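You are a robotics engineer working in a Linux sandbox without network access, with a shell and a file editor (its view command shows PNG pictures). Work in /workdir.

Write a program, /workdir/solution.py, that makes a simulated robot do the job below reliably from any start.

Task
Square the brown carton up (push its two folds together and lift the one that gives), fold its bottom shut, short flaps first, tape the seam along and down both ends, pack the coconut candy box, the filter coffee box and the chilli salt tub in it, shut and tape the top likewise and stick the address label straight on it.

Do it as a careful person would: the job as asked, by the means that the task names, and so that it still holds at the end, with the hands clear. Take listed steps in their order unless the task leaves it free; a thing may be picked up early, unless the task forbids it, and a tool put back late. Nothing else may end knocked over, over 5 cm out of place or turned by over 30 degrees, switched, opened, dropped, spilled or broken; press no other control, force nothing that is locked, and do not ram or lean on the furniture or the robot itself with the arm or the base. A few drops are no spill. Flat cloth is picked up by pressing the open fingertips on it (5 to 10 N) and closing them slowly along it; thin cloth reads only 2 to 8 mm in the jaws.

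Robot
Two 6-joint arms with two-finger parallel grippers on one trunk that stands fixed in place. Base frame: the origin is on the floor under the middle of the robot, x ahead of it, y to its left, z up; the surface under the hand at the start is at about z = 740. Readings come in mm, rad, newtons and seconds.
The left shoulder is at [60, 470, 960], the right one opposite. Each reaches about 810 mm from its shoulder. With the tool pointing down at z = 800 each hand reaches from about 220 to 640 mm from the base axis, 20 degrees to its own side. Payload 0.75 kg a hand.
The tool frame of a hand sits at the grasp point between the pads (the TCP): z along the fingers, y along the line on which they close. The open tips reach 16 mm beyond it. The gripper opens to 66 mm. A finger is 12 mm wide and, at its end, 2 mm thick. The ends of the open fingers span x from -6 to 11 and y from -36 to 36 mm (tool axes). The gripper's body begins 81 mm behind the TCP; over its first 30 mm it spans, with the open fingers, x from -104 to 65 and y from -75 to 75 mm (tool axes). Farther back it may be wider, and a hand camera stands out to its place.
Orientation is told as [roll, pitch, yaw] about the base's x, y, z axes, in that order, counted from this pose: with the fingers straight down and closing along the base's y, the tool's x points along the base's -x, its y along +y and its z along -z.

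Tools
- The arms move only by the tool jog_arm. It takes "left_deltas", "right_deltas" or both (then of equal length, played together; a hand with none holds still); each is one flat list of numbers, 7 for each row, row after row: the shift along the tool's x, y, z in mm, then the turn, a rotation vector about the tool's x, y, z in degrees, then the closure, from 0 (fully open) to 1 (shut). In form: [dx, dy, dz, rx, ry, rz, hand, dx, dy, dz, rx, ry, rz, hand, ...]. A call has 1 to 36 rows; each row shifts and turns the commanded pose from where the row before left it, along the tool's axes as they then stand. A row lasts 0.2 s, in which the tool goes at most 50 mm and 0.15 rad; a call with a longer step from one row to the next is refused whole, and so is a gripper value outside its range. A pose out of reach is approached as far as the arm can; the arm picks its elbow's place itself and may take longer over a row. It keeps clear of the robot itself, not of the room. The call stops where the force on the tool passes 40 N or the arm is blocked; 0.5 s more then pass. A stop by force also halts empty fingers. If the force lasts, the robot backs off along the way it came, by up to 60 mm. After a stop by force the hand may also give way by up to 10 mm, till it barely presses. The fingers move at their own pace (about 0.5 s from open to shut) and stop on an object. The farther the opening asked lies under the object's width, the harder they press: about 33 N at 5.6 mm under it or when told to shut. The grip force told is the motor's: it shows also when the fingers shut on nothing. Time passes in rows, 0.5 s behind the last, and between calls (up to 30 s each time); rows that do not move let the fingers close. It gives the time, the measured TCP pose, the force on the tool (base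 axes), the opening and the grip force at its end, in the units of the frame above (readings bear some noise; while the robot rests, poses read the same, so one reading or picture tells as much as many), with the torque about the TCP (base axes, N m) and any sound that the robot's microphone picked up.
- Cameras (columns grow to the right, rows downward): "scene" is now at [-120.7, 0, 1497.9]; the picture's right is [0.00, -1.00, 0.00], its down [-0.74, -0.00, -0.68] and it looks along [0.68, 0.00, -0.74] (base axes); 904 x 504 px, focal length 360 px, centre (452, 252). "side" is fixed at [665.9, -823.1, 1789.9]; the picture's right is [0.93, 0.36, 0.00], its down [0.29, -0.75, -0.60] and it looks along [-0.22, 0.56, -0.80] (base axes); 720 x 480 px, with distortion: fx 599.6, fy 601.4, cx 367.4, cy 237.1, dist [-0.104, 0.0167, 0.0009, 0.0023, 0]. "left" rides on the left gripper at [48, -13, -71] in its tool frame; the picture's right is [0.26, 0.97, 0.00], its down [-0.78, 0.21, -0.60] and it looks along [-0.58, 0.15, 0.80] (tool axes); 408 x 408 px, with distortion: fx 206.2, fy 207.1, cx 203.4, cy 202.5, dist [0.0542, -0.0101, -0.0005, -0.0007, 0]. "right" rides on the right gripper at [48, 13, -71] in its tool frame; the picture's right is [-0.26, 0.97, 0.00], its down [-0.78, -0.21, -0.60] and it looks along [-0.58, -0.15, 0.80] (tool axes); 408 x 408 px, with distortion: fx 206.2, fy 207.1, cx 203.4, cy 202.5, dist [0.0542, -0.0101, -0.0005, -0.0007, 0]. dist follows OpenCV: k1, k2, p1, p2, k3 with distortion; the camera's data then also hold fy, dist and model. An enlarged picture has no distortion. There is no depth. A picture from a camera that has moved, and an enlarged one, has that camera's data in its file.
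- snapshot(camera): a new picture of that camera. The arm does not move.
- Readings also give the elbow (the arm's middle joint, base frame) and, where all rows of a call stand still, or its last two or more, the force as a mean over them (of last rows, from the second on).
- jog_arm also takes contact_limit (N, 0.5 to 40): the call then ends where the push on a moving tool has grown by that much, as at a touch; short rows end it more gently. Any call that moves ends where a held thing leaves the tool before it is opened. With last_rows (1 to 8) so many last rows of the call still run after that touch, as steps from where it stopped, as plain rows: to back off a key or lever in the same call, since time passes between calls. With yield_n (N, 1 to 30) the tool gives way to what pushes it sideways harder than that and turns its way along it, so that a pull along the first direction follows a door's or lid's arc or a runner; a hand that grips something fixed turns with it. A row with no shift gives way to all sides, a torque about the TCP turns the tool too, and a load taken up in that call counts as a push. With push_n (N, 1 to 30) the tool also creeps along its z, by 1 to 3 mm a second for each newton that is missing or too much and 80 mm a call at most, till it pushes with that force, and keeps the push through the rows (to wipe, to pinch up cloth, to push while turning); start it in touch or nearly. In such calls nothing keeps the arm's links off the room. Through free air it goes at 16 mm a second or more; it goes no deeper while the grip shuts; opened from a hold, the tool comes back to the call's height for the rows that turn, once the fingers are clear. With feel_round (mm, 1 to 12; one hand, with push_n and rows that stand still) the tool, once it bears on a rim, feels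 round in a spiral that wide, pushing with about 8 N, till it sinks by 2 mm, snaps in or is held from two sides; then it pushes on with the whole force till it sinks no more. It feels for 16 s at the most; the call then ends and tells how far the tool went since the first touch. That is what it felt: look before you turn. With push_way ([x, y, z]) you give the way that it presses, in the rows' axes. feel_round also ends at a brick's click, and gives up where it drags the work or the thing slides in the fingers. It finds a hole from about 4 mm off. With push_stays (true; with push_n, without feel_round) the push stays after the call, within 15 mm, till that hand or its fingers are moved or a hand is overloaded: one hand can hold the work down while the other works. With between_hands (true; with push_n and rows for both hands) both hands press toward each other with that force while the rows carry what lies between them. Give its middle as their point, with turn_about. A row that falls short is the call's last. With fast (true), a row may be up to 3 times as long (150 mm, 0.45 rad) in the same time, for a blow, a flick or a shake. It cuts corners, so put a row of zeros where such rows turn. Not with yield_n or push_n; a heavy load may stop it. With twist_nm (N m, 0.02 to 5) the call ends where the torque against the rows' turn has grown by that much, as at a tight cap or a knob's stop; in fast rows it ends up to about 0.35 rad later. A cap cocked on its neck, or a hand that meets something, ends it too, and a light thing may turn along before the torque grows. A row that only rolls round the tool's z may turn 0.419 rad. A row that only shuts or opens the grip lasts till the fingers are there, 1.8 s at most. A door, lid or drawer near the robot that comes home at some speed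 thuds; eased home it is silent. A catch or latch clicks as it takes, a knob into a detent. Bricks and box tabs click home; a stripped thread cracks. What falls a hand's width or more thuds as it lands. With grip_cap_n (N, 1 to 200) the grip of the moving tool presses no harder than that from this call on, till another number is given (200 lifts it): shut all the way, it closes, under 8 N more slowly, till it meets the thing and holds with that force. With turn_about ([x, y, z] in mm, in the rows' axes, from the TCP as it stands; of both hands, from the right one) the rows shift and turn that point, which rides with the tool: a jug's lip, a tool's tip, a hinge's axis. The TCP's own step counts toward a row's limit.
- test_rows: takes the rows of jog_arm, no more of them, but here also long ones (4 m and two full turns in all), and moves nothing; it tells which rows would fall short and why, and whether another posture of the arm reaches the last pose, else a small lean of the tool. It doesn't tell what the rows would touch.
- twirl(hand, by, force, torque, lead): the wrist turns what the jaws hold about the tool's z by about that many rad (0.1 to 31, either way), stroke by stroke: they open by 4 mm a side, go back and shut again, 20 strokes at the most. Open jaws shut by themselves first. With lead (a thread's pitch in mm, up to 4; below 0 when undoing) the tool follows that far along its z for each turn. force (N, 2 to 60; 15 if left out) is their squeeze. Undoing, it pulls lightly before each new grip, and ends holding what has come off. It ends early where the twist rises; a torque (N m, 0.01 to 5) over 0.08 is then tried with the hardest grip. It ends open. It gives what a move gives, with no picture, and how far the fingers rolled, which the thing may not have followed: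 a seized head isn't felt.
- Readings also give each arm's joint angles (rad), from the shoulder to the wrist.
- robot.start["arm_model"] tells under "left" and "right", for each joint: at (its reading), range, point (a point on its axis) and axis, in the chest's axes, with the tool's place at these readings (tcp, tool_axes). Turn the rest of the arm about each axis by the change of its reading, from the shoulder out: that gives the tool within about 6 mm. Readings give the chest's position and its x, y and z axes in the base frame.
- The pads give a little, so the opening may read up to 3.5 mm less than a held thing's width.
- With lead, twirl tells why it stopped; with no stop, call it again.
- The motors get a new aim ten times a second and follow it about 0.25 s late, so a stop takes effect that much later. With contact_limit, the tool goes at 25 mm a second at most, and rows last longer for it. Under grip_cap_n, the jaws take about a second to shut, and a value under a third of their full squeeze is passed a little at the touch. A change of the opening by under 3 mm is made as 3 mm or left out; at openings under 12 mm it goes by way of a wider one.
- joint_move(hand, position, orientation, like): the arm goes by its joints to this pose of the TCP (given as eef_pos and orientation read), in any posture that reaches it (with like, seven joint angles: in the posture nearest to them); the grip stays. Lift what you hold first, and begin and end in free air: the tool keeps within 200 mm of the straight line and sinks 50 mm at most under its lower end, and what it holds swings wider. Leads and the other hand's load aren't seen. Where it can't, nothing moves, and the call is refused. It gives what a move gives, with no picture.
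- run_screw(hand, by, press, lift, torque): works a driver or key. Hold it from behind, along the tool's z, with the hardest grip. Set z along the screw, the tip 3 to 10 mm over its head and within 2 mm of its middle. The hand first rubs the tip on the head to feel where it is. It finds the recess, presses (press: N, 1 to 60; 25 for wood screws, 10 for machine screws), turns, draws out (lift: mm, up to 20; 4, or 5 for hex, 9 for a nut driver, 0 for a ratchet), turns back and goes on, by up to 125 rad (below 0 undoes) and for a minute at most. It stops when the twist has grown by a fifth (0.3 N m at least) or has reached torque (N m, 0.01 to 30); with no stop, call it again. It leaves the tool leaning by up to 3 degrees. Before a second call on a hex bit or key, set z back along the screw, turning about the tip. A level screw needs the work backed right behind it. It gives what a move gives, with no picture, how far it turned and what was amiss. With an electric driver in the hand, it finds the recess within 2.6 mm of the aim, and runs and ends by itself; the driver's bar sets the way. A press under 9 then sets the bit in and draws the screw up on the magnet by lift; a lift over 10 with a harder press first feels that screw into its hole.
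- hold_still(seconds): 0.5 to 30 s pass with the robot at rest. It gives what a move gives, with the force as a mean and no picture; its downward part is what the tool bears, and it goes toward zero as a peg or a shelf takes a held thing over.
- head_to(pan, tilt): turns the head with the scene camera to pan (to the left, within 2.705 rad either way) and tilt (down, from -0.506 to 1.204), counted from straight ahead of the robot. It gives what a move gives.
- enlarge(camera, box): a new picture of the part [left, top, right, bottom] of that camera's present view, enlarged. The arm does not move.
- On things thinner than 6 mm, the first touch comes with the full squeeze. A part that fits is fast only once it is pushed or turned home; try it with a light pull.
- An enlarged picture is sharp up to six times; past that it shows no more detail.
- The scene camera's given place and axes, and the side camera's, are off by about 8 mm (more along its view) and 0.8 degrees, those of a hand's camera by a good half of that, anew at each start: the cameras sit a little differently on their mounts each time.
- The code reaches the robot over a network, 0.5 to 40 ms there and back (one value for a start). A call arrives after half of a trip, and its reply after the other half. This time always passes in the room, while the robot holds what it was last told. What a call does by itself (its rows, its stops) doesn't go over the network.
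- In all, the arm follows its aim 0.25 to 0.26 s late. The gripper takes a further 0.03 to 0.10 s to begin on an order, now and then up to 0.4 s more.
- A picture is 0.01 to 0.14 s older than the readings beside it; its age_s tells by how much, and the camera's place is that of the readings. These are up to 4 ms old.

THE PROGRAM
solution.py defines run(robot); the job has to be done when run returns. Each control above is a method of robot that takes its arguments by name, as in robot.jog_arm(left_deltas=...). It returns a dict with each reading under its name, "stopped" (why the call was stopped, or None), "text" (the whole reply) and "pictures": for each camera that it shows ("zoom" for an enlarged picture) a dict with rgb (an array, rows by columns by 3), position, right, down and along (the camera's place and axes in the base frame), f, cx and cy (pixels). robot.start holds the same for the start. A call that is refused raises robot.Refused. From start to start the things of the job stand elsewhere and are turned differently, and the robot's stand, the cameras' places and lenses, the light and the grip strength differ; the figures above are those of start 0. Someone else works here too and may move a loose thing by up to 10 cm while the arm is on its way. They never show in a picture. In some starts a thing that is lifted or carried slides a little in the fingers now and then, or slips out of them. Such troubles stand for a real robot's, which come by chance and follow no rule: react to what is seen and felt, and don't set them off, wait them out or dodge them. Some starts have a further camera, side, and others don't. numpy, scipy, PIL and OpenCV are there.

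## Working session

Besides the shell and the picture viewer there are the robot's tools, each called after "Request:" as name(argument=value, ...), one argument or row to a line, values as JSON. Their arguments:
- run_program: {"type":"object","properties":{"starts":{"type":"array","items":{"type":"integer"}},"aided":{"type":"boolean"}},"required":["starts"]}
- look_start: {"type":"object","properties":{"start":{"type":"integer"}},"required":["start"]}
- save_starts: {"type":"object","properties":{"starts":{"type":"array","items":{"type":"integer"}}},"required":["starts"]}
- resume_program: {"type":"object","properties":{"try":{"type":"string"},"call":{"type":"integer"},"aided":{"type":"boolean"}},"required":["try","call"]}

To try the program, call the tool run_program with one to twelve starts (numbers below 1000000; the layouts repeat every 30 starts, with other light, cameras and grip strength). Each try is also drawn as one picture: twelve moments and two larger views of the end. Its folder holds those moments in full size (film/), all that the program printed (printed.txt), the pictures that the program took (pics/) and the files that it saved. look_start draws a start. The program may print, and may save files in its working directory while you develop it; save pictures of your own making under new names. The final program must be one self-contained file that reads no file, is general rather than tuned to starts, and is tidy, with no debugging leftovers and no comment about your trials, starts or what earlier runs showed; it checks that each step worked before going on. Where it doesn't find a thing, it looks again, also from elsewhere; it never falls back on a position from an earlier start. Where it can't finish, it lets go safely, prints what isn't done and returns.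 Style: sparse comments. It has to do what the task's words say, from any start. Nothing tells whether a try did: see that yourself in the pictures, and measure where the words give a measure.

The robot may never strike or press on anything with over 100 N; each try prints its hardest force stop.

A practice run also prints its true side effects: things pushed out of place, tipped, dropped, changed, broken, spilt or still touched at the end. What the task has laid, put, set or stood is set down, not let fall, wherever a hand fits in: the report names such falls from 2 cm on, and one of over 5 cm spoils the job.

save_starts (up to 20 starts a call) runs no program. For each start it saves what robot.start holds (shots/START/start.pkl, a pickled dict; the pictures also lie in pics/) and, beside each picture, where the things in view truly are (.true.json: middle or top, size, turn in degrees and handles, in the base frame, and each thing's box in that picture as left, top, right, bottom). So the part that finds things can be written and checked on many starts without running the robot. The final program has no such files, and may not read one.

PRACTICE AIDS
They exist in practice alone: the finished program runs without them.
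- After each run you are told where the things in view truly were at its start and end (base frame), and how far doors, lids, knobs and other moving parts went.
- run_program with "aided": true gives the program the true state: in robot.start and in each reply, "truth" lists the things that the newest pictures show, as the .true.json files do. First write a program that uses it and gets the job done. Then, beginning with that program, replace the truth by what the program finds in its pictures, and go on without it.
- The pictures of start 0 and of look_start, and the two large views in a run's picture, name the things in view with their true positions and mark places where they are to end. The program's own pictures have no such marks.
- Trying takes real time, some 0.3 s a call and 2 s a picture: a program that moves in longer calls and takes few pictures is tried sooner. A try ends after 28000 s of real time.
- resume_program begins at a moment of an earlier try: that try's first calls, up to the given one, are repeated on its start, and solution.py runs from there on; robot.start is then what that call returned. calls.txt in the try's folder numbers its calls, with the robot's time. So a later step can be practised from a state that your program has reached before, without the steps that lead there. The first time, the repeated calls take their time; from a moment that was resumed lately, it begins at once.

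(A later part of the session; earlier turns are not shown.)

```bash
cd /workdir; ls; wc -l src/*.py; cat src/g_tape.py
```

```text
dev
fitk.py
fitlag.py
fitlag2.py
lay.py
mk.sh
mk2.sh
mk3.sh
mont.py
pics
runs
shots
solution.py
src
st.py
stages.txt
stages2.txt
start0
t1.py
t10.py
t11.py
t12.py
t13.py
t2.py
t3.py
t4.py
t5.py
t6.py
t7.py
t8.py
t9.py
tab.py
v
  153 src/a_geom.py
  265 src/b_robot.py
  341 src/c_vision.py
  166 src/d_start.py
  239 src/e_erect.py
  118 src/f_close.py
  228 src/g_tape.py
  162 src/h_pack.py
  101 src/i_label.py
   47 src/z_run.py
 1820 total


# ---------------------------------------------------------------- the tape gun

IN_LINE = frame(-X, Z)


def gun_in_hand(tilt, slip, across):
    """The gun's pose in the tool's axes."""
    R = Rx(1) @ Ry(tilt) @ IN_LINE
    return Pose(vec(across, 0, 6) + R @ (X * slip - GRIP), R)


def find_held_gun(sight, hand):
    def placed(*parts):
        return lambda *x: [hand.place(gun_in_hand(*x).place(points)) for points in parts]

    layer = placed(GUN_HANDLE, GUN_ROLL), ['card', 'red'], ['table', 'white']
    x, quality = sight.fit([layer], [(tilt, 0, -4) for tilt in range(-45, 31, 15)], (4, 6, 3), doubt=vec(90, 20, 4))
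    print('held gun', x.round(1), round(quality, 2), gun_in_hand(*x).at(*ROLLER).round(1), end=' ')  # DEV
    if quality < .85 or sight.share(placed(GUN_ROLL)(*x), 'card') < .15:
        raise Failed('the tape gun is not seen in the hand')
    return x


def see_held_gun(job):
    """Look at the hanging gun edge-on, and make its roller the working point."""
    rig, right = job.rig, job.right
    right.work_with(ZERO)
    hand = Pose(*right.now[:2])
    x = find_held_gun(rig.look(hand.at(0, 0, 100), 320), hand)
    job.gun = gun_in_hand(*x)
    right.load = job.gun.at(30, 0, 0), Z * 4.5
    print(gun_rel(job))  # DEV
    return x[0]


def showing_gun(job, lean=0):
    P = vec(job.work[0], -490, TABLE + 290)
    return Way(P, Rz(heading(P - job.rig.wide.origin) + 90) @ Ry(-lean) @ DOWN, 0)


def take_gun(job):
    """Lift the gun by its handle; its weight swings it down until it hangs in line with the fingers."""
    rig, right = job.rig, job.right
    gun = search(rig, find_gun, job.gun_home.P)
    right.work_with(ZERO)

    def way(shift, lean=15, gap=58):
        return Way(gun.at(*GRIP + shift), gun.R @ Ry(-lean) @ DOWN, gap)

    def lift():
        return [way(vec(10, 0, 80), 15, 0), way(vec(0, 0, 160), 8, 0), way(vec(-20, 0, 250), 0, 0), showing_gun(job)]

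    right.enter([way(Z * 110), way(ZERO)] + lift())
    gun = search(rig, find_gun, gun.P)
    if job.gun_left and norm(gun.P - job.gun_left.P) > 15:
        job.gun_home = gun
    job.gun_left = gun
    right.go(way(Z * 110), way(Z * 40))
    right.go(way(ZERO), step=15)
    right.grip(0, grip_cap_n=200)
    if not 15 < right.gap < 28:
        right.grip(58)
        raise Failed('the handle of the tape gun is not in the fingers')
    job.gun, job.gun_left = gun_in_hand(0, 0, -4), None
    right.load = Z * 60, Z * 3.5
    right.go(*lift(), step=20)
    lean = -see_held_gun(job) + 17
    for _ in range(3):
        right.go(showing_gun(job, lean), turn=.08, hold=2)
        right.go(showing_gun(job, 10), turn=.08, hold=1)
        if see_held_gun(job) > 9:
            break
        lean += 10
    right.work_with(job.gun.at(*ROLLER))


def put_gun_back(job):
    """Stand the gun on its nose and let it down about that."""
    right, home = job.right, job.gun_home
    tilt = heading(job.gun.R[::-2, 0])
    right.work_with(ZERO)

    def way(pitch, lean, up=0):
        P = home.at(141, -17, -29) + home.R @ Ry(pitch) @ vec(-235, 0, 29)
        return Way(P + Z * up, home.R @ Ry(-lean) @ DOWN, 0)

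    right.go(way(70, tilt + 20, 70), way(70, tilt + 20, 20), turn=.1)
    right.load = Z * 60, Z * 3
    right.go(way(68, tilt + 20), way(50, 28), way(30, 20), way(15, 15), way(0, 15, -1), step=14)
    right.load = ZERO, ZERO
    print('laid', lags(job), truth_gun(job).P)  # DEV
    right.grip(50)
    job.gun = None
    right.shift(Z * 130, step=25)
    right.work_with(TIP)
    gun = search(job.rig, find_gun, home.P)
    print('back', gun.P - home.P, gun.yaw - home.yaw)  # DEV
    if norm(gun.P - home.P) > 35 or abs(wrap(gun.yaw - home.yaw)) > 20:
        raise Failed('the tape gun is not back in its place')
    job.gun_left = gun


# ---------------------------------------------------------------- taping

END = HALF_LENGTH + BOARD
ON_TOP, ON_END, DOWN_END = LID + 12.5, END + 12.5, LID - 66


def rolling(job, y, z, slant, force=ZERO):
    """The roller at that place over the seam, with the gun slanting to the right."""
    box = job.box
    return Way(box.at(0, y, z), box.R @ Rx(slant) @ DOWN @ IN_LINE @ job.gun.R.T, 0, box.R @ force)


def bare_spots(sight, box, spots):
    """Those of the spots (y, z) on the seam's line that look no different from the card beside them."""
    def tint(y, z, xs):
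        return sight.tint(box.place(cuboid(xs, (y,), (z,))))

    print([round(norm(tint(*spot, range(-9, 10, 2)) - tint(*spot, [*range(-62, -40, 2), *range(42, 64, 2)])), 2) for spot in spots])  # DEV
    return [spot for spot in spots
            if norm(tint(*spot, range(-9, 10, 2)) - tint(*spot, [*range(-62, -40, 2), *range(42, 64, 2)])) < .12]


def seam_is_bare(job):
    return len(bare_spots(job.rig.look(job.box.at(0, 0, LID), 260), job.box, [(y, LID) for y in range(-45, 20, 10)])) > 3


def tack(job):
    """A first piece of tape keeps the long flaps down."""
    right, down = job.right, -Z * 14
    right.go(rolling(job, -240, ON_TOP + 10, 30), rolling(job, -130, ON_TOP + 40, 40), rolling(job, 20, ON_TOP + 22, 40), turn=.1)
    right.go(rolling(job, 20, ON_TOP, 40), rolling(job, 20, ON_TOP, 40, down), rolling(job, -50, ON_TOP, 40, down), step=10)
    right.go(rolling(job, -50, ON_TOP + 20, 40), rolling(job, -220, ON_TOP + 50, 40))
    if seam_is_bare(job):
        raise Failed('the tape has not taken')


def holding_aside(box, height=0):
    return Way(box.at(-54, 50, LID + height), box.R @ aimed(-42, 35), 0)


def run_tape(job, press):
    """Up the left end, along the seam and down the right end, where the blade cuts."""
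    rig, left, right, box = job.rig, job.left, job.right, job.box
    hold, down = holding_aside(box).pushing(-Z * 20), -Z * (press + 4)
    left.withdraw()
    left.enter([holding_aside(box, 30).backed(60), holding_aside(box, 25), hold])
    left.go(holding_aside(box, 25))
    left.go(holding_aside(box), hold, step=10)
    right.go(*[rolling(job, *s) for s in ((-110, ON_TOP + 45, 38), (ON_END + 22, ON_TOP + 25, 25), (ON_END + 18, LID - 20, 12),
                                          (ON_END + 12, DOWN_END, 3))], turn=.1)
    path = [rolling(job, *s) for s in (
        (ON_END, DOWN_END, 3), (ON_END, DOWN_END, 3, -Y * press), (ON_END, LID + 4, 8, -Y * press), (ON_END + 5, LID + 8, 12),
        (ON_END, ON_TOP + 12, 20), (END - 6, ON_TOP + 10, 25), (END - 6, ON_TOP, 25, down), (-END - 6, ON_TOP, 30, down),
        (-ON_END - 8, ON_TOP, 32, down / 2), (-ON_END - 18, ON_TOP - 4, 45), (-ON_END - 12, LID - 12, 64), (-ON_END, LID - 12, 64),
        (-ON_END, LID - 12, 64, Y * press), (-ON_END, LID + 1, 64, Y * press), (-ON_END, DOWN_END, 64, Y * press),
        (-ON_END, DOWN_END, 42, Y * 5), (-ON_END - 10, DOWN_END, 42))]
    rig.both(*[(hold.pushing(hold.F - way.F * vec(.7, .7, 0)), way) for way in path], step=10, turn=.08)
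    right.go(rolling(job, -ON_END - 120, DOWN_END + 30, 30))
    print(roller(job))  # DEV
    left.withdraw()


def clear_gun(job):
    """From wherever the roller is, take the gun up and to the right of the carton."""
    right, box = job.right, job.box
    _, y, z = (right.now.P - box.P) @ box.R
    if right.point[2] > 100 and y > -ON_END - 60:
        aside = 20 * np.sign(y) * (z < LID + 8)
        right.go(right.now.moved(box.R @ vec(0, aside, 10)), rolling(job, y + aside, ON_TOP + 40, 25 if y > 0 else 40),
                 rolling(job, -220, ON_TOP + 50, 40), step=20)


def check_tape(job):
    rig, box = job.rig, job.box
    views = at_ends(Pose(box.at(0, 0, LID + 10), box.R), END + 80, 32, 0, OPEN)
    rig.enter([raised(views, 40), views])
    rig.both(views)
    box = see_box(job, SHUT)
    bare = bare_spots(rig.look(box.at(0, 0, LID), 260), box, [(y, LID) for y in range(-104, 105, 13)])
    for arm in rig.arms:
        bare += bare_spots(arm.look(), box, [(END * arm.outward[1], LID - depth) for depth in (12, 23, 34, 45)])
    return bare


def tape(job):
    hold_flaps(job)
    take_gun(job)
    if seam_is_bare(job):
        tack(job)
    run_tape(job, min(12 + 3 * job.tries, 18))
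    put_gun_back(job)
    if check_tape(job):
        raise Failed('the tape does not cover the seam and both ends')


def turn_over(job):
    """Squeeze the end walls at the carton's balance and roll it upright."""
    rig, start = job.rig, see_box(job, SHUT)
    end = vec(*job.work[:2], UPRIGHT)
    first, high, last = INVERTED - 10, INVERTED + 45, UPRIGHT + 10

    def held(u, z, dip, reach=112):
        P = start.P + (end - start.P) * u
        return at_ends(Pose(vec(*P[:2], z), Rz(start.yaw * (1 - u))), reach, dip, 180 - 180 * u)

    carry = [held(0, first + 30, -8)] + [held(u, high, 14 * u - 7) for u in np.linspace(0, 1, 13)[1:-1]] + [held(1, INVERTED, 7)]
    away = held(1, last + 70, 30, 190)
    rig.enter([held(0, high, -20, 190), held(0, first, -20, 140)] + carry + [held(1, last, 30), away])
    unmoved(job, SHUT)
    rig.both(held(0, first + 10, -20, 150), held(0, first, -20, 130))
    rig.both(held(0, first, -20), squeezing(held(0, first, -20), 16), step=10, hold=1)
    print('squeeze', lags(job), truth_box(job))  # DEV
    rig.both(squeezing(carry[0], 16), step=10)  # DEV
    print('lifted', lags(job), truth_box(job))  # DEV
    rig.both(*[squeezing(pair, 16) for pair in carry], step=20, turn=.1)
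    print('rolled', lags(job), truth_box(job))  # DEV
    rig.both(squeezing(held(1, last + 32, 13), 16), squeezing(held(1, last + 12, 23), 16), step=12, hold=1)  # DEV
    print('low', lags(job), truth_box(job))  # DEV
    rig.both(squeezing(held(1, last - 4, 30), 16), step=12, hold=1)
    print('down', lags(job), truth_box(job))  # DEV
    rig.both(held(1, last - 2, 30), held(1, last + 2, 30, 125), step=8)
    rig.both(away)
    job.box, job.folded = Pose(end, np.eye(3)), False
    see_box(job, STRAIGHT)
```

```bash
cd /workdir; cat src/b_robot.py
```

```text
# ---------------------------------------------------------------- motion

class Way(namedtuple('Way', 'P R gap F', defaults=(None, None, None, ZERO))):
    """A waypoint: place of the working point, tool axes, opening and force to exert."""

    def moved(self, shift):
        return self._replace(P=self.P + shift)

    def backed(self, by):
        return self.moved(-by * self.R[:, 2])

    def pushing(self, force):
        return self._replace(F=force)

    def opened(self, gap):
        return self._replace(gap=gap)

    def after(self, last):
        return Way(*(old if new is None else new for new, old in zip(self, last)))

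    def towards(self, end, rows):
        turn = rotvec(self.R.T @ end.R)
        return [Way(self.P + (end.P - self.P) * u, self.R @ rot(turn * u), end.gap, self.F + (end.F - self.F) * u)
                for u in np.arange(1, rows + 1) / rows]


def raised(ways, by):
    return [way.moved(Z * by) for way in ways]


class Arm:
    """One arm, in calibrated coordinates: `zero` is what its joint readings lack, `mount` what its base's place lacks."""

    def __init__(self, rig, side, reply):
        self.rig, self.side = rig, side
        self.outward = Y if side == 'left' else -Y
        self.zero, self.mount, self.sense = np.zeros(6), ZERO, np.zeros(6)
        self.point, self.load = TIP, (ZERO, ZERO)
        self.goal = Way(gap=OPEN)
        self.table_colour = find_table_colour(reply['pictures'][side]['rgb'])
        self.read(reply)
        self.resync()

    def read(self, reply):
        self.motors = np.delete(vec(*reply[self.side + '_joint angles']), 2) * JOINT_SIGN[self.side]
        self.told = (vec(*reply[self.side + '_eef_pos']),
                     Rotation.from_euler('xyz', reply[self.side + '_orientation']).as_matrix() @ DOWN)
        self.gap = reply[self.side + '_grip_width']

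    def way_at(self, q):
        p, R = chain(self.side, q)[:2]
        return Way(p + self.mount + R @ self.point, R, self.goal.gap)

    def tcp(self, way):
        return way.P - way.R @ self.point - self.mount, way.R

    @property
    def now(self):
        return self.way_at(self.motors + self.zero)

    def resync(self):
        self.sent, self.plan, self.goal = self.told, self.motors + self.zero, self.now

    def work_with(self, point):
        self.goal = self.goal.moved(self.goal.R @ (point - self.point))
        self.point = point

    def rows_to(self, start, end, step, turn):
        shift = max(norm(end.P - start.P), norm(end.P - start.P - (end.R - start.R) @ self.point))
        return max(1, math.ceil(max(shift / step, norm(rotvec(start.R.T @ end.R)) / turn, norm(end.F - start.F) / min(4, .4 * step))))

    def room(self, q, ways):
        """The least room (rad) that the joints keep on the way from q through the waypoints."""
        least, last = 1, self.way_at(q)
        for way in ways:
            way = way.after(last)
            for w in last.towards(way, self.rows_to(last, way, 20, .07)):
                following = nearest_posture(self.side, *self.tcp(w), q)
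                if following is None:
                    return -9
                least = min(least, (following - LOW).min(), (HIGH - following).min(), .7 - np.abs(following - q).max())
                q = following
            last = way
        return least

    def best_posture(self, ways):
        options = [(self.room(q, ways), q) for q in postures(self.side, *self.tcp(ways[0]))]
        return max(options, key=lambda o: min(o[0], .3) + .02 * (o[1][4] > 0), default=(-9, None))

    def joints(self, way, q):
        q = nearest_posture(self.side, *self.tcp(way), q)
        if q is None or (q < LOW - .03).any() or (q > HIGH).any():
            raise Failed(f'the {self.side} arm cannot reach {way.P.round()}')
        return q

    def row(self, way):
        """The next jog row; its aim leads the waypoint by what the soft joints will yield."""
        q = self.joints(way, self.plan)
        self.sense = np.clip(self.sense + (q - self.plan) / .01, -1, 1)
        self.plan, self.goal = q, way
        effort = torques(self.side, q, self.point, way.F) + torques(self.side, q, *self.load)
        p, R = chain(self.side, q - self.zero - lag(self.side, q, self.sense) + effort / STIFFNESS)[:2]
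        p0, R0 = self.sent
        shift, turn = R0.T @ (p - p0), rotvec(R0.T @ R)
        shift, turn = shift / max(1, norm(shift) / 49.5), turn / max(1, norm(turn) / .148)
        self.sent = p0 + R0 @ shift, R0 @ rot(turn)
        return [float(v) for v in (*shift, *turn / DEG, 1 - way.gap / OPEN)]

    def look(self):
        """A picture of the hand's camera, placed by the calibrated joints."""
        picture = self.rig.call('enlarge', camera=self.side, box=[0, 0, 408, 408])['pictures']['zoom']
        sight = Sight(picture, np.zeros(6), self.table_colour)
        (p, R), now = self.told, self.now
        turn = now.R @ R.T
        sight.origin, sight.axes = now.P - now.R @ self.point + turn @ (sight.origin - p), sight.axes @ turn.T
        return sight

    def go(self, *ways, **options):
        self.rig.play({self: ways}, **options)

    def shift(self, by, **options):
        self.go(Way(self.goal.P + by), **options)

    def grip(self, gap, **options):
        self.go(self.goal.opened(gap), hold=3, **options)

    def jump(self, q):
        p, R = chain(self.side, q - self.zero)[:2]
        reply = self.rig.call('joint_move', hand=self.side, position=p.tolist(),
                              orientation=Rotation.from_matrix(R @ DOWN).as_euler('xyz').tolist(),
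                              like=np.insert((q - self.zero) * JOINT_SIGN[self.side], 2, 0).tolist())
        if reply['stopped']:
            self.resync()
            raise Failed(f'the {self.side} arm was stopped: {reply["stopped"]}')
        self.sense = np.clip(self.sense + (q - self.plan) / .01, -1, 1)
        self.sent, self.plan, self.goal = (p, R), q, self.way_at(q)

    @property
    def parked(self):
        return np.abs(self.plan[:3] - PARKED).max() < .05

    def withdraw(self):
        """Stop pressing, draw the empty hand back and up, and park it."""
        self.load = ZERO, ZERO
        self.work_with(TIP)
        if self.parked:
            return
        here = self.now
        for back, up in ((30, 110), (60, 50), (80, 0), (0, 40)):
            way = here.backed(back).moved(Z * up)
            if self.room(self.plan, [here, way]) > 0:
                self.go(here, way, step=20)
                break
        else:
            self.rig.call('jog_arm', **{self.side + '_deltas': [0, 0, -20, 0, 0, 0, 1 - here.gap / OPEN] * 4})
            self.resync()
        self.park()

    def park(self):
        if not self.parked:
            self.jump(np.r_[PARKED, self.plan[3:]])

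    def enter(self, ways):
        """Come from the parking place to the first waypoint, in a posture that can follow the others."""
        room, q = self.best_posture(ways)
        if room < 0:
            raise Failed(f'the {self.side} arm has no way through {[w.P.round().tolist() for w in ways]}')
        self.park()
        self.jump(np.r_[PARKED, q[3:]])
        self.jump(q)
        self.go(ways[0])


class Rig:
    """Both arms and the cameras."""

    def __init__(self, robot):
        self.robot = robot
        self.left, self.right = self.arms = [Arm(self, side, robot.start) for side in ('left', 'right')]
        self.camera_error = np.zeros(6)
        self.wide = self.table_colour = None

    def call(self, tool, **arguments):
        try:
            reply = getattr(self.robot, tool)(**arguments)
        except self.robot.Refused as refusal:
            raise Failed(f'{tool} was refused: {refusal}') from None
        if 'left_eef_pos' in reply:
            for arm in self.arms:
                arm.read(reply)
        return reply

    def wait(self, seconds):
        self.call('hold_still', seconds=seconds)

    def play(self, paths, step=34, turn=.12, hold=0, **options):
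        """Move the arms through equally many waypoints each, at most `step` and `turn` a row."""
        arms, rows = list(paths), []
        last, qs = [arm.goal for arm in arms], [arm.plan for arm in arms]
        for ends in zip(*paths.values()):
            ends = [way.after(old) for way, old in zip(ends, last)]
            count = max(arm.rows_to(old, way, step, turn) for arm, old, way in zip(arms, last, ends))
            for ways in zip(*[old.towards(way, count) for old, way in zip(last, ends)]):
                following = [arm.joints(way, q) for arm, way, q in zip(arms, ways, qs)]
                parts = 1 + int(np.abs(np.subtract(following, qs)).max() / .22)
                rows += zip(*[old.towards(way, parts) for old, way in zip(last, ways)])
                last, qs = ways, following
        rows += [rows[-1]] * hold
        for _ in range(4 + len(rows) // 36):
            reply = self.call('jog_arm', **options, **{
                arm.side + '_deltas': [v for ways in rows[:36] for v in arm.row(ways[i])] for i, arm in enumerate(arms)})
            short = re.search(r'as far as the arm can: row (\d+)', reply['text'])
            stop = reply['stopped'] or (short and short.group(0))
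            if not stop:
                rows = rows[36:]
                if not rows:
                    return
                continue
            for arm in arms:
                arm.resync()
            done = re.search(r'row (\d+)', stop)
            if not done or not (short or 'left the tool' in stop):
                break
            rows = rows[min(int(done.group(1)), len(rows) - 1):]
        raise Failed(stop)

    def settle(self):
        """Let both pressing hands sink until they bear on something with just their force; gives their heights."""
        for _ in range(6):
            misses = [arm.now.P[2] - arm.goal.P[2] for arm in self.arms]
            if np.abs(misses).max() < 1.5:
                break
            self.both([arm.goal.moved(Z * miss) for arm, miss in zip(self.arms, misses)])
        return [arm.goal.P[2] for arm in self.arms]

    def both(self, *pairs, **options):
        self.play(dict(zip(self.arms, zip(*pairs))), **options)

    def enter(self, pairs):
        for arm, ways in zip(self.arms, zip(*pairs)):
            arm.enter(ways)

    def park(self):
        for arm in self.arms:
            arm.park()

    def withdraw(self):
        for arm in self.arms:
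            arm.withdraw()

    def face(self, pan, tilt):
        self.call('head_to', pan=pan, tilt=tilt)
        self.wide = Sight(self.call('snapshot', camera='scene')['pictures']['scene'], self.camera_error)

    def look(self, P, height):
        """An enlarged scene picture about a place, `height` mm high there."""
        wide = self.wide
        rows, columns = wide.rgb.shape[:2]
        half = vec(columns / rows, 1) * height * wide.scale(P) / 2
        u = wide.project(P)
        box = np.r_[np.maximum(u - half, 0), np.minimum(u + half, (columns, rows))]
        picture = self.call('enlarge', camera='scene', box=[int(v) for v in box])['pictures']['zoom']
        return Sight(picture, self.camera_error, self.table_colour)
```

```bash
cd /workdir; cat src/a_geom.py; cat src/d_start.py
```

```text
"""Erects a carton, tapes its bottom, packs three goods, tapes its top and labels it.

Lengths are in mm, forces in N, angles in degrees except for joints.
"""
import math
import re
from collections import namedtuple

import cv2
import numpy as np
from scipy.optimize import least_squares
from scipy.spatial.transform import Rotation


class Failed(Exception):
    """A step did not work."""


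# ---------------------------------------------------------------- geometry

X, Y, Z = np.eye(3)
ZERO = np.zeros(3)
DEG = math.pi / 180
DOWN = np.diag([-1., 1., -1.])


def vec(*a):
    return np.array(a, float)


def norm(v):
    return float(np.linalg.norm(v))


def unit(v):
    return v / norm(v)


def sin(a):
    return math.sin(a * DEG)


def cos(a):
    return math.cos(a * DEG)


def heading(v):
    return math.atan2(v[1], v[0]) / DEG


def wrap(a, period=360):
    return (a + period / 2) % period - period / 2


def rot(v):
    return cv2.Rodrigues(np.asarray(v, float).reshape(3, 1))[0]


def rotvec(R):
    return Rotation.from_matrix(R).as_rotvec()


def Rx(a):
    return rot(X * a * DEG)


def Ry(a):
    return rot(Y * a * DEG)


def Rz(a):
    return rot(Z * a * DEG)


def frame(z, x):
    z = unit(z)
    x = unit(x - z * (x @ z))
    return np.column_stack([x, np.cross(z, x), z])


def aimed(azimuth, dip):
    """Tool axes with the fingers pointing that way and closing on a level line."""
    return Rz(azimuth) @ Ry(dip - 90) @ DOWN


def cuboid(xs, ys, zs):
    return np.array([(x, y, z) for x in xs for y in ys for z in zs], float)


def cylinder(x, y, radius, zs):
    return np.array([(x + radius * cos(a), y + radius * sin(a), z) for a in range(0, 360, 15) for z in zs])


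# ---------------------------------------------------------------- arm model

SHOULDER = {'left': vec(60, 470, 960), 'right': vec(60, -470, 960)}
JOINT_SIGN = {'left': vec(-1, 1, 1, -1, 1, -1), 'right': np.ones(6)}
LOW = vec(-3.054, -1.815, .4, -3.054, -1.832, -3.054)
HIGH = vec(3.054, 1.221, 3.106, 3.054, 2.199, 3.054)
STIFFNESS = vec(80, 250, 220, 50, 60, 22)
UPPER, FOREARM, HAND = vec(59.55, 0, 300), 300, 200
PARKED = vec(0, -.35, 1.6)
TIP = vec(3, 0, 16)
OPEN = 66


def chain(side, q):
    """TCP, tool axes, elbow and wrist."""
    R = rot(Z * q[0]) @ rot(Y * q[1])
    elbow = SHOULDER[side] + R @ UPPER
    R = R @ rot(Y * q[2])
    wrist = elbow + R[:, 2] * FOREARM
    R = R @ rot(Z * q[3]) @ rot(Y * q[4]) @ rot(Z * q[5])
    return wrist + R[:, 2] * HAND, R, elbow, wrist


def postures(side, p, R):
    """Joints for both ways of bending the wrist; none if out of reach."""
    w = p - R[:, 2] * HAND - SHOULDER[side]
    upper, crook = norm(UPPER), math.atan2(UPPER[0], UPPER[2])
    c = (w @ w - upper ** 2 - FOREARM ** 2) / (2 * FOREARM * upper)
    if abs(c) > 1:
        return []
    bend = math.acos(c)
    q0, q2 = math.atan2(w[1], w[0]), bend + crook
    q1 = math.atan2(math.hypot(w[0], w[1]), w[2]) - math.atan2(FOREARM * math.sin(bend), upper + FOREARM * c) - crook
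    M = (rot(Z * q0) @ rot(Y * (q1 + q2))).T @ R
    q4 = math.acos(np.clip(M[2, 2], -1, 1))
    return [vec(q0, q1, q2, math.atan2(s * M[1, 2], s * M[0, 2]), s * q4, math.atan2(s * M[2, 1], -s * M[2, 0]))
            for s in (1, -1)]


def nearest_posture(side, p, R, q):
    options = [q + wrap(o - q, 2 * math.pi) for o in postures(side, p, R)]
    return min(options, key=lambda o: np.abs(o - q).sum(), default=None)


def torques(side, q, point, force):
    """Joint torques (N m) of a force that acts at a point of the tool."""
    p, R, elbow, wrist = chain(side, q)
    A = rot(Z * q[0])
    B = A @ rot(Y * (q[1] + q[2]))
    axes = np.array([Z, A[:, 1], A[:, 1], B[:, 2], (B @ rot(Z * q[3]))[:, 1], R[:, 2]])
    pivots = np.array([SHOULDER[side]] * 2 + [elbow] + [wrist] * 3)
    return np.cross(axes, p + R @ point - pivots) @ force / 1000


def lag(side, q, sense):
    """How far gravity and friction keep the soft joints from their aim."""
    wrist, hand = (torques(side, q, -Z * back, -Z) for back in (HAND, HAND / 2))
    upper = .6 * (chain(side, q)[2] - SHOULDER[side]) @ rot(Z * q[0])[:, 0] / 1000 + .5 * wrist[1] + hand[1]
    sag = vec(0, 21.4 * upper, 28.6 * (.3 * wrist[2] + hand[2]), 83.7 * hand[3], 39.3 * hand[4], 0)
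    return (sag - sense * vec(4.7, .8 + 14.3 * abs(upper), 8.3, 3.7, 2.3, 6.1)) / 1000


# ---------------------------------------------------------------- finding the bearings

HEAD = -.06, .87
SHOWING = [(0, .4, 2.8, -.8, -1.5, -.8), (.1, -.2, 2.4, -1.7, -1.3, -.1), (-.1, .5, 1.9, -1.9, -1.5, -.2),
           (.7, .8, 1.3, -1.9, -1.2, .2), (1, .9, 1.1, -1.3, -1, -.1), (1, .7, 1.6, -.7, -.8, .2),
           (1, .9, .8, 1.2, 1, -1.8), (.4, .1, 1.8, .6, 1.6, -1.8)]
EXPECTED_ERROR = np.r_[6, 6, 9, .01, .01, .01, np.tile(np.r_[vec(1.4, .6, .6, 3.5, .9, 3.5) * DEG, 3, 3, 3], 2)]
RESTING = vec(0, 1.2, 0)


def assume(rig, x):
    rig.camera_error, rig.left.zero, rig.left.mount, rig.right.zero, rig.right.mount = np.split(
        x * EXPECTED_ERROR, (6, 12, 15, 21))


def adjust(job):
    """Solve for the camera's mounting and the arms' errors, from the fingertips seen and the table touched."""
    rig = job.rig

    def misses(x):
        assume(rig, x)
        out = []
        for side, motors, gap, picture, finger, pixel in job.sightings:
            arm, sight = getattr(rig, side), Sight(picture, rig.camera_error)
            way = arm.way_at(motors + arm.zero)
            out += list((sight.project(way.P + way.R[:, 1] * finger * gap / 2) - pixel) / sight.scale(way.P))
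        for side, motors in job.touches:
            arm = getattr(rig, side)
            way = arm.way_at(motors + arm.zero)
            out += [way.P[2] - 3 * abs(way.R[2, 0]) - TABLE] * 3
        return np.r_[out, x * .7]

    plans = [arm.plan - arm.zero for arm in rig.arms]
    for loss in ('soft_l1', 'cauchy'):
        job.errors = least_squares(misses, job.errors, loss=loss, f_scale=3, max_nfev=12).x
    spread = np.median(np.abs(misses(job.errors)[:-len(job.errors)]))
    for arm, plan in zip(rig.arms, plans):
        arm.plan = plan + arm.zero
        arm.goal = arm.way_at(arm.plan)
    rig.wide.correct(rig.camera_error)
    print('cal', len(job.sightings), spread.round(2), rig.camera_error[:3].round(1), *[f'{(a.zero / DEG).round(1)} {a.mount.round(1)}' for a in rig.arms]) if job.touches else 0  # DEV
    return spread


def calibrate(job):
    """Show the fingertips to the scene camera in several postures."""
    rig = job.rig
    rig.park()
    rig.face(*HEAD)
    rig.table_colour = find_table_colour(rig.wide.rgb)
    shots = []
    for arm in rig.arms:
        poses = np.array(SHOWING) * JOINT_SIGN[arm.side]
        arm.jump(np.r_[PARKED, poses[0, 3:]])
        for q in poses:
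            arm.jump(q)
            shots.append((arm, arm.motors, arm.gap, rig.look(arm.now.P, 230)))
        arm.park()
        arm.jump(np.r_[PARKED, RESTING])
    for reach in (45, 15, 6):
        job.sightings = []
        for arm, motors, gap, sight in shots:
            sight.correct(rig.camera_error)
            job.sightings += [(arm.side, motors, gap, dict(sight.picture, rgb=None), *tip)
                              for tip in sight.fingertips(arm.way_at(motors + arm.zero).opened(gap), reach)]
        if min(sum(s[0] == arm.side for s in job.sightings) for arm in rig.arms) < 7:
            raise Failed('the fingertips are not seen')
        spread = adjust(job)
    if spread > 2:
        raise Failed('the pictures of the fingertips do not agree')


def touch_table(job):
    """Lower both hands until they rest on the table, and correct the arms' heights by that."""
    rig = job.rig
    heights = {arm: [arm.now.P[2]] for arm in rig.arms}
    for _ in range(14):
        rig.play({arm: [arm.goal.moved(-Z * 2.5)] for arm in heights})
        for arm, zs in list(heights.items()):
            zs.append(arm.now.P[2])
            if len(zs) > 3 and zs[-4] - zs[-1] < 2.2:
                job.touches += [(arm.side, arm.motors)] * bool(zs[-1] < TABLE + 8.5)
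                print('touch', arm.side, vec(*zs).round(1), 'aim', arm.goal.P[2].round(1), end='; ')  # DEV
                del heights[arm]
        if not heights:
            return adjust(job)
    raise Failed('the table is not felt')


def search(rig, find, near=None, height=260):
    """Look for a thing about the place where it should be, then everywhere, then with the arms and the head moved."""
    if near is not None:
        try:
            return find(rig.look(near, height))
        except Failed:
            pass
    try:
        return find(rig.look(vec(430, -80, TABLE), 760))
    except Failed:
        pass
    for pan in (.3, -.4):
        rig.face(pan, HEAD[1])
        try:
            return find(rig.look(vec(430, 700 * pan, TABLE), 760))
        except Failed as failure:
            reason = failure
        finally:
            rig.face(*HEAD)
    raise reason


class Job:
    """What is known of the things, and how often the present step has been tried."""

    def __init__(self, rig):
        self.rig, self.left, self.right = rig, rig.left, rig.right
        self.edge = self.work = self.lying = self.box = self.label = None
        self.gun = self.gun_home = self.gun_left = None
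        self.goods, self.packed, self.sightings, self.touches = {}, {}, [], []
        self.errors = np.zeros(len(EXPECTED_ERROR))
        self.folded, self.tries = False, 0


def obstacles(job, but=None):
    """Blocks to keep clear of: goods, the label and its feeder, the tape gun and the standing carton."""
    gun, label = job.gun_home, job.label
    blocks = [(pose, vec(*good[2:5]) / 2) for good, pose in job.goods.items() if good != but]
    blocks += [(label, vec(58, 39, 4)), (Pose(label.at(26, 0, -35), label.R), vec(61, 62, 38)),
               (Pose(gun.at(0, -25, 0), gun.R), vec(155, 22, 18))]
    blocks += [(Pose(gun.at(35, 9, 0), Rz(a)), vec(54, 22, 26)) for a in (0, 45, 90, 135)]
    return blocks + [(job.box, vec(88, 118, 135))] * bool(job.box)


def see_flat(job):
    x, y, yaw = search(job.rig, find_flat)
    job.lying = vec(x, y, yaw, 2, 0)
    return Pose(vec(x, y, TABLE), Rz(yaw))


def see_label(job):
    near = job.label and job.label.P
    job.label = search(job.rig, lambda sight: find_label(sight, LABEL_HEIGHT, lambda p: p[1] > -50), near)
    return job.label


def see_goods(job):
    """Look for the goods that are not packed yet."""
    carton = job.box.place(carton_shape(90, STRAIGHT, SHUT)) if job.box else lying_shape(*job.lying)
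    ignored = [*carton, job.gun_home.place(np.vstack([GUN_HANDLE, GUN_ROLL]))]
    known = {good.name: pose.P for good, pose in job.goods.items()}
    job.goods = dict(search(job.rig, lambda sight: find_good(sight, good, ignored), known.get(good.name))
                     for good in GOODS if good.name not in job.packed)


def survey(job):
    rig = job.rig
    calibrate(job)
    job.edge = search(rig, find_table_edge)
    job.work = vec(np.clip(job.edge + 90, 365, 410), WORK_Y, TABLE)
    job.gun_home = job.gun_left = search(rig, find_gun)
    see_flat(job)
    see_label(job)
    see_goods(job)
    compare(job); print('edge', job.edge)  # DEV
```

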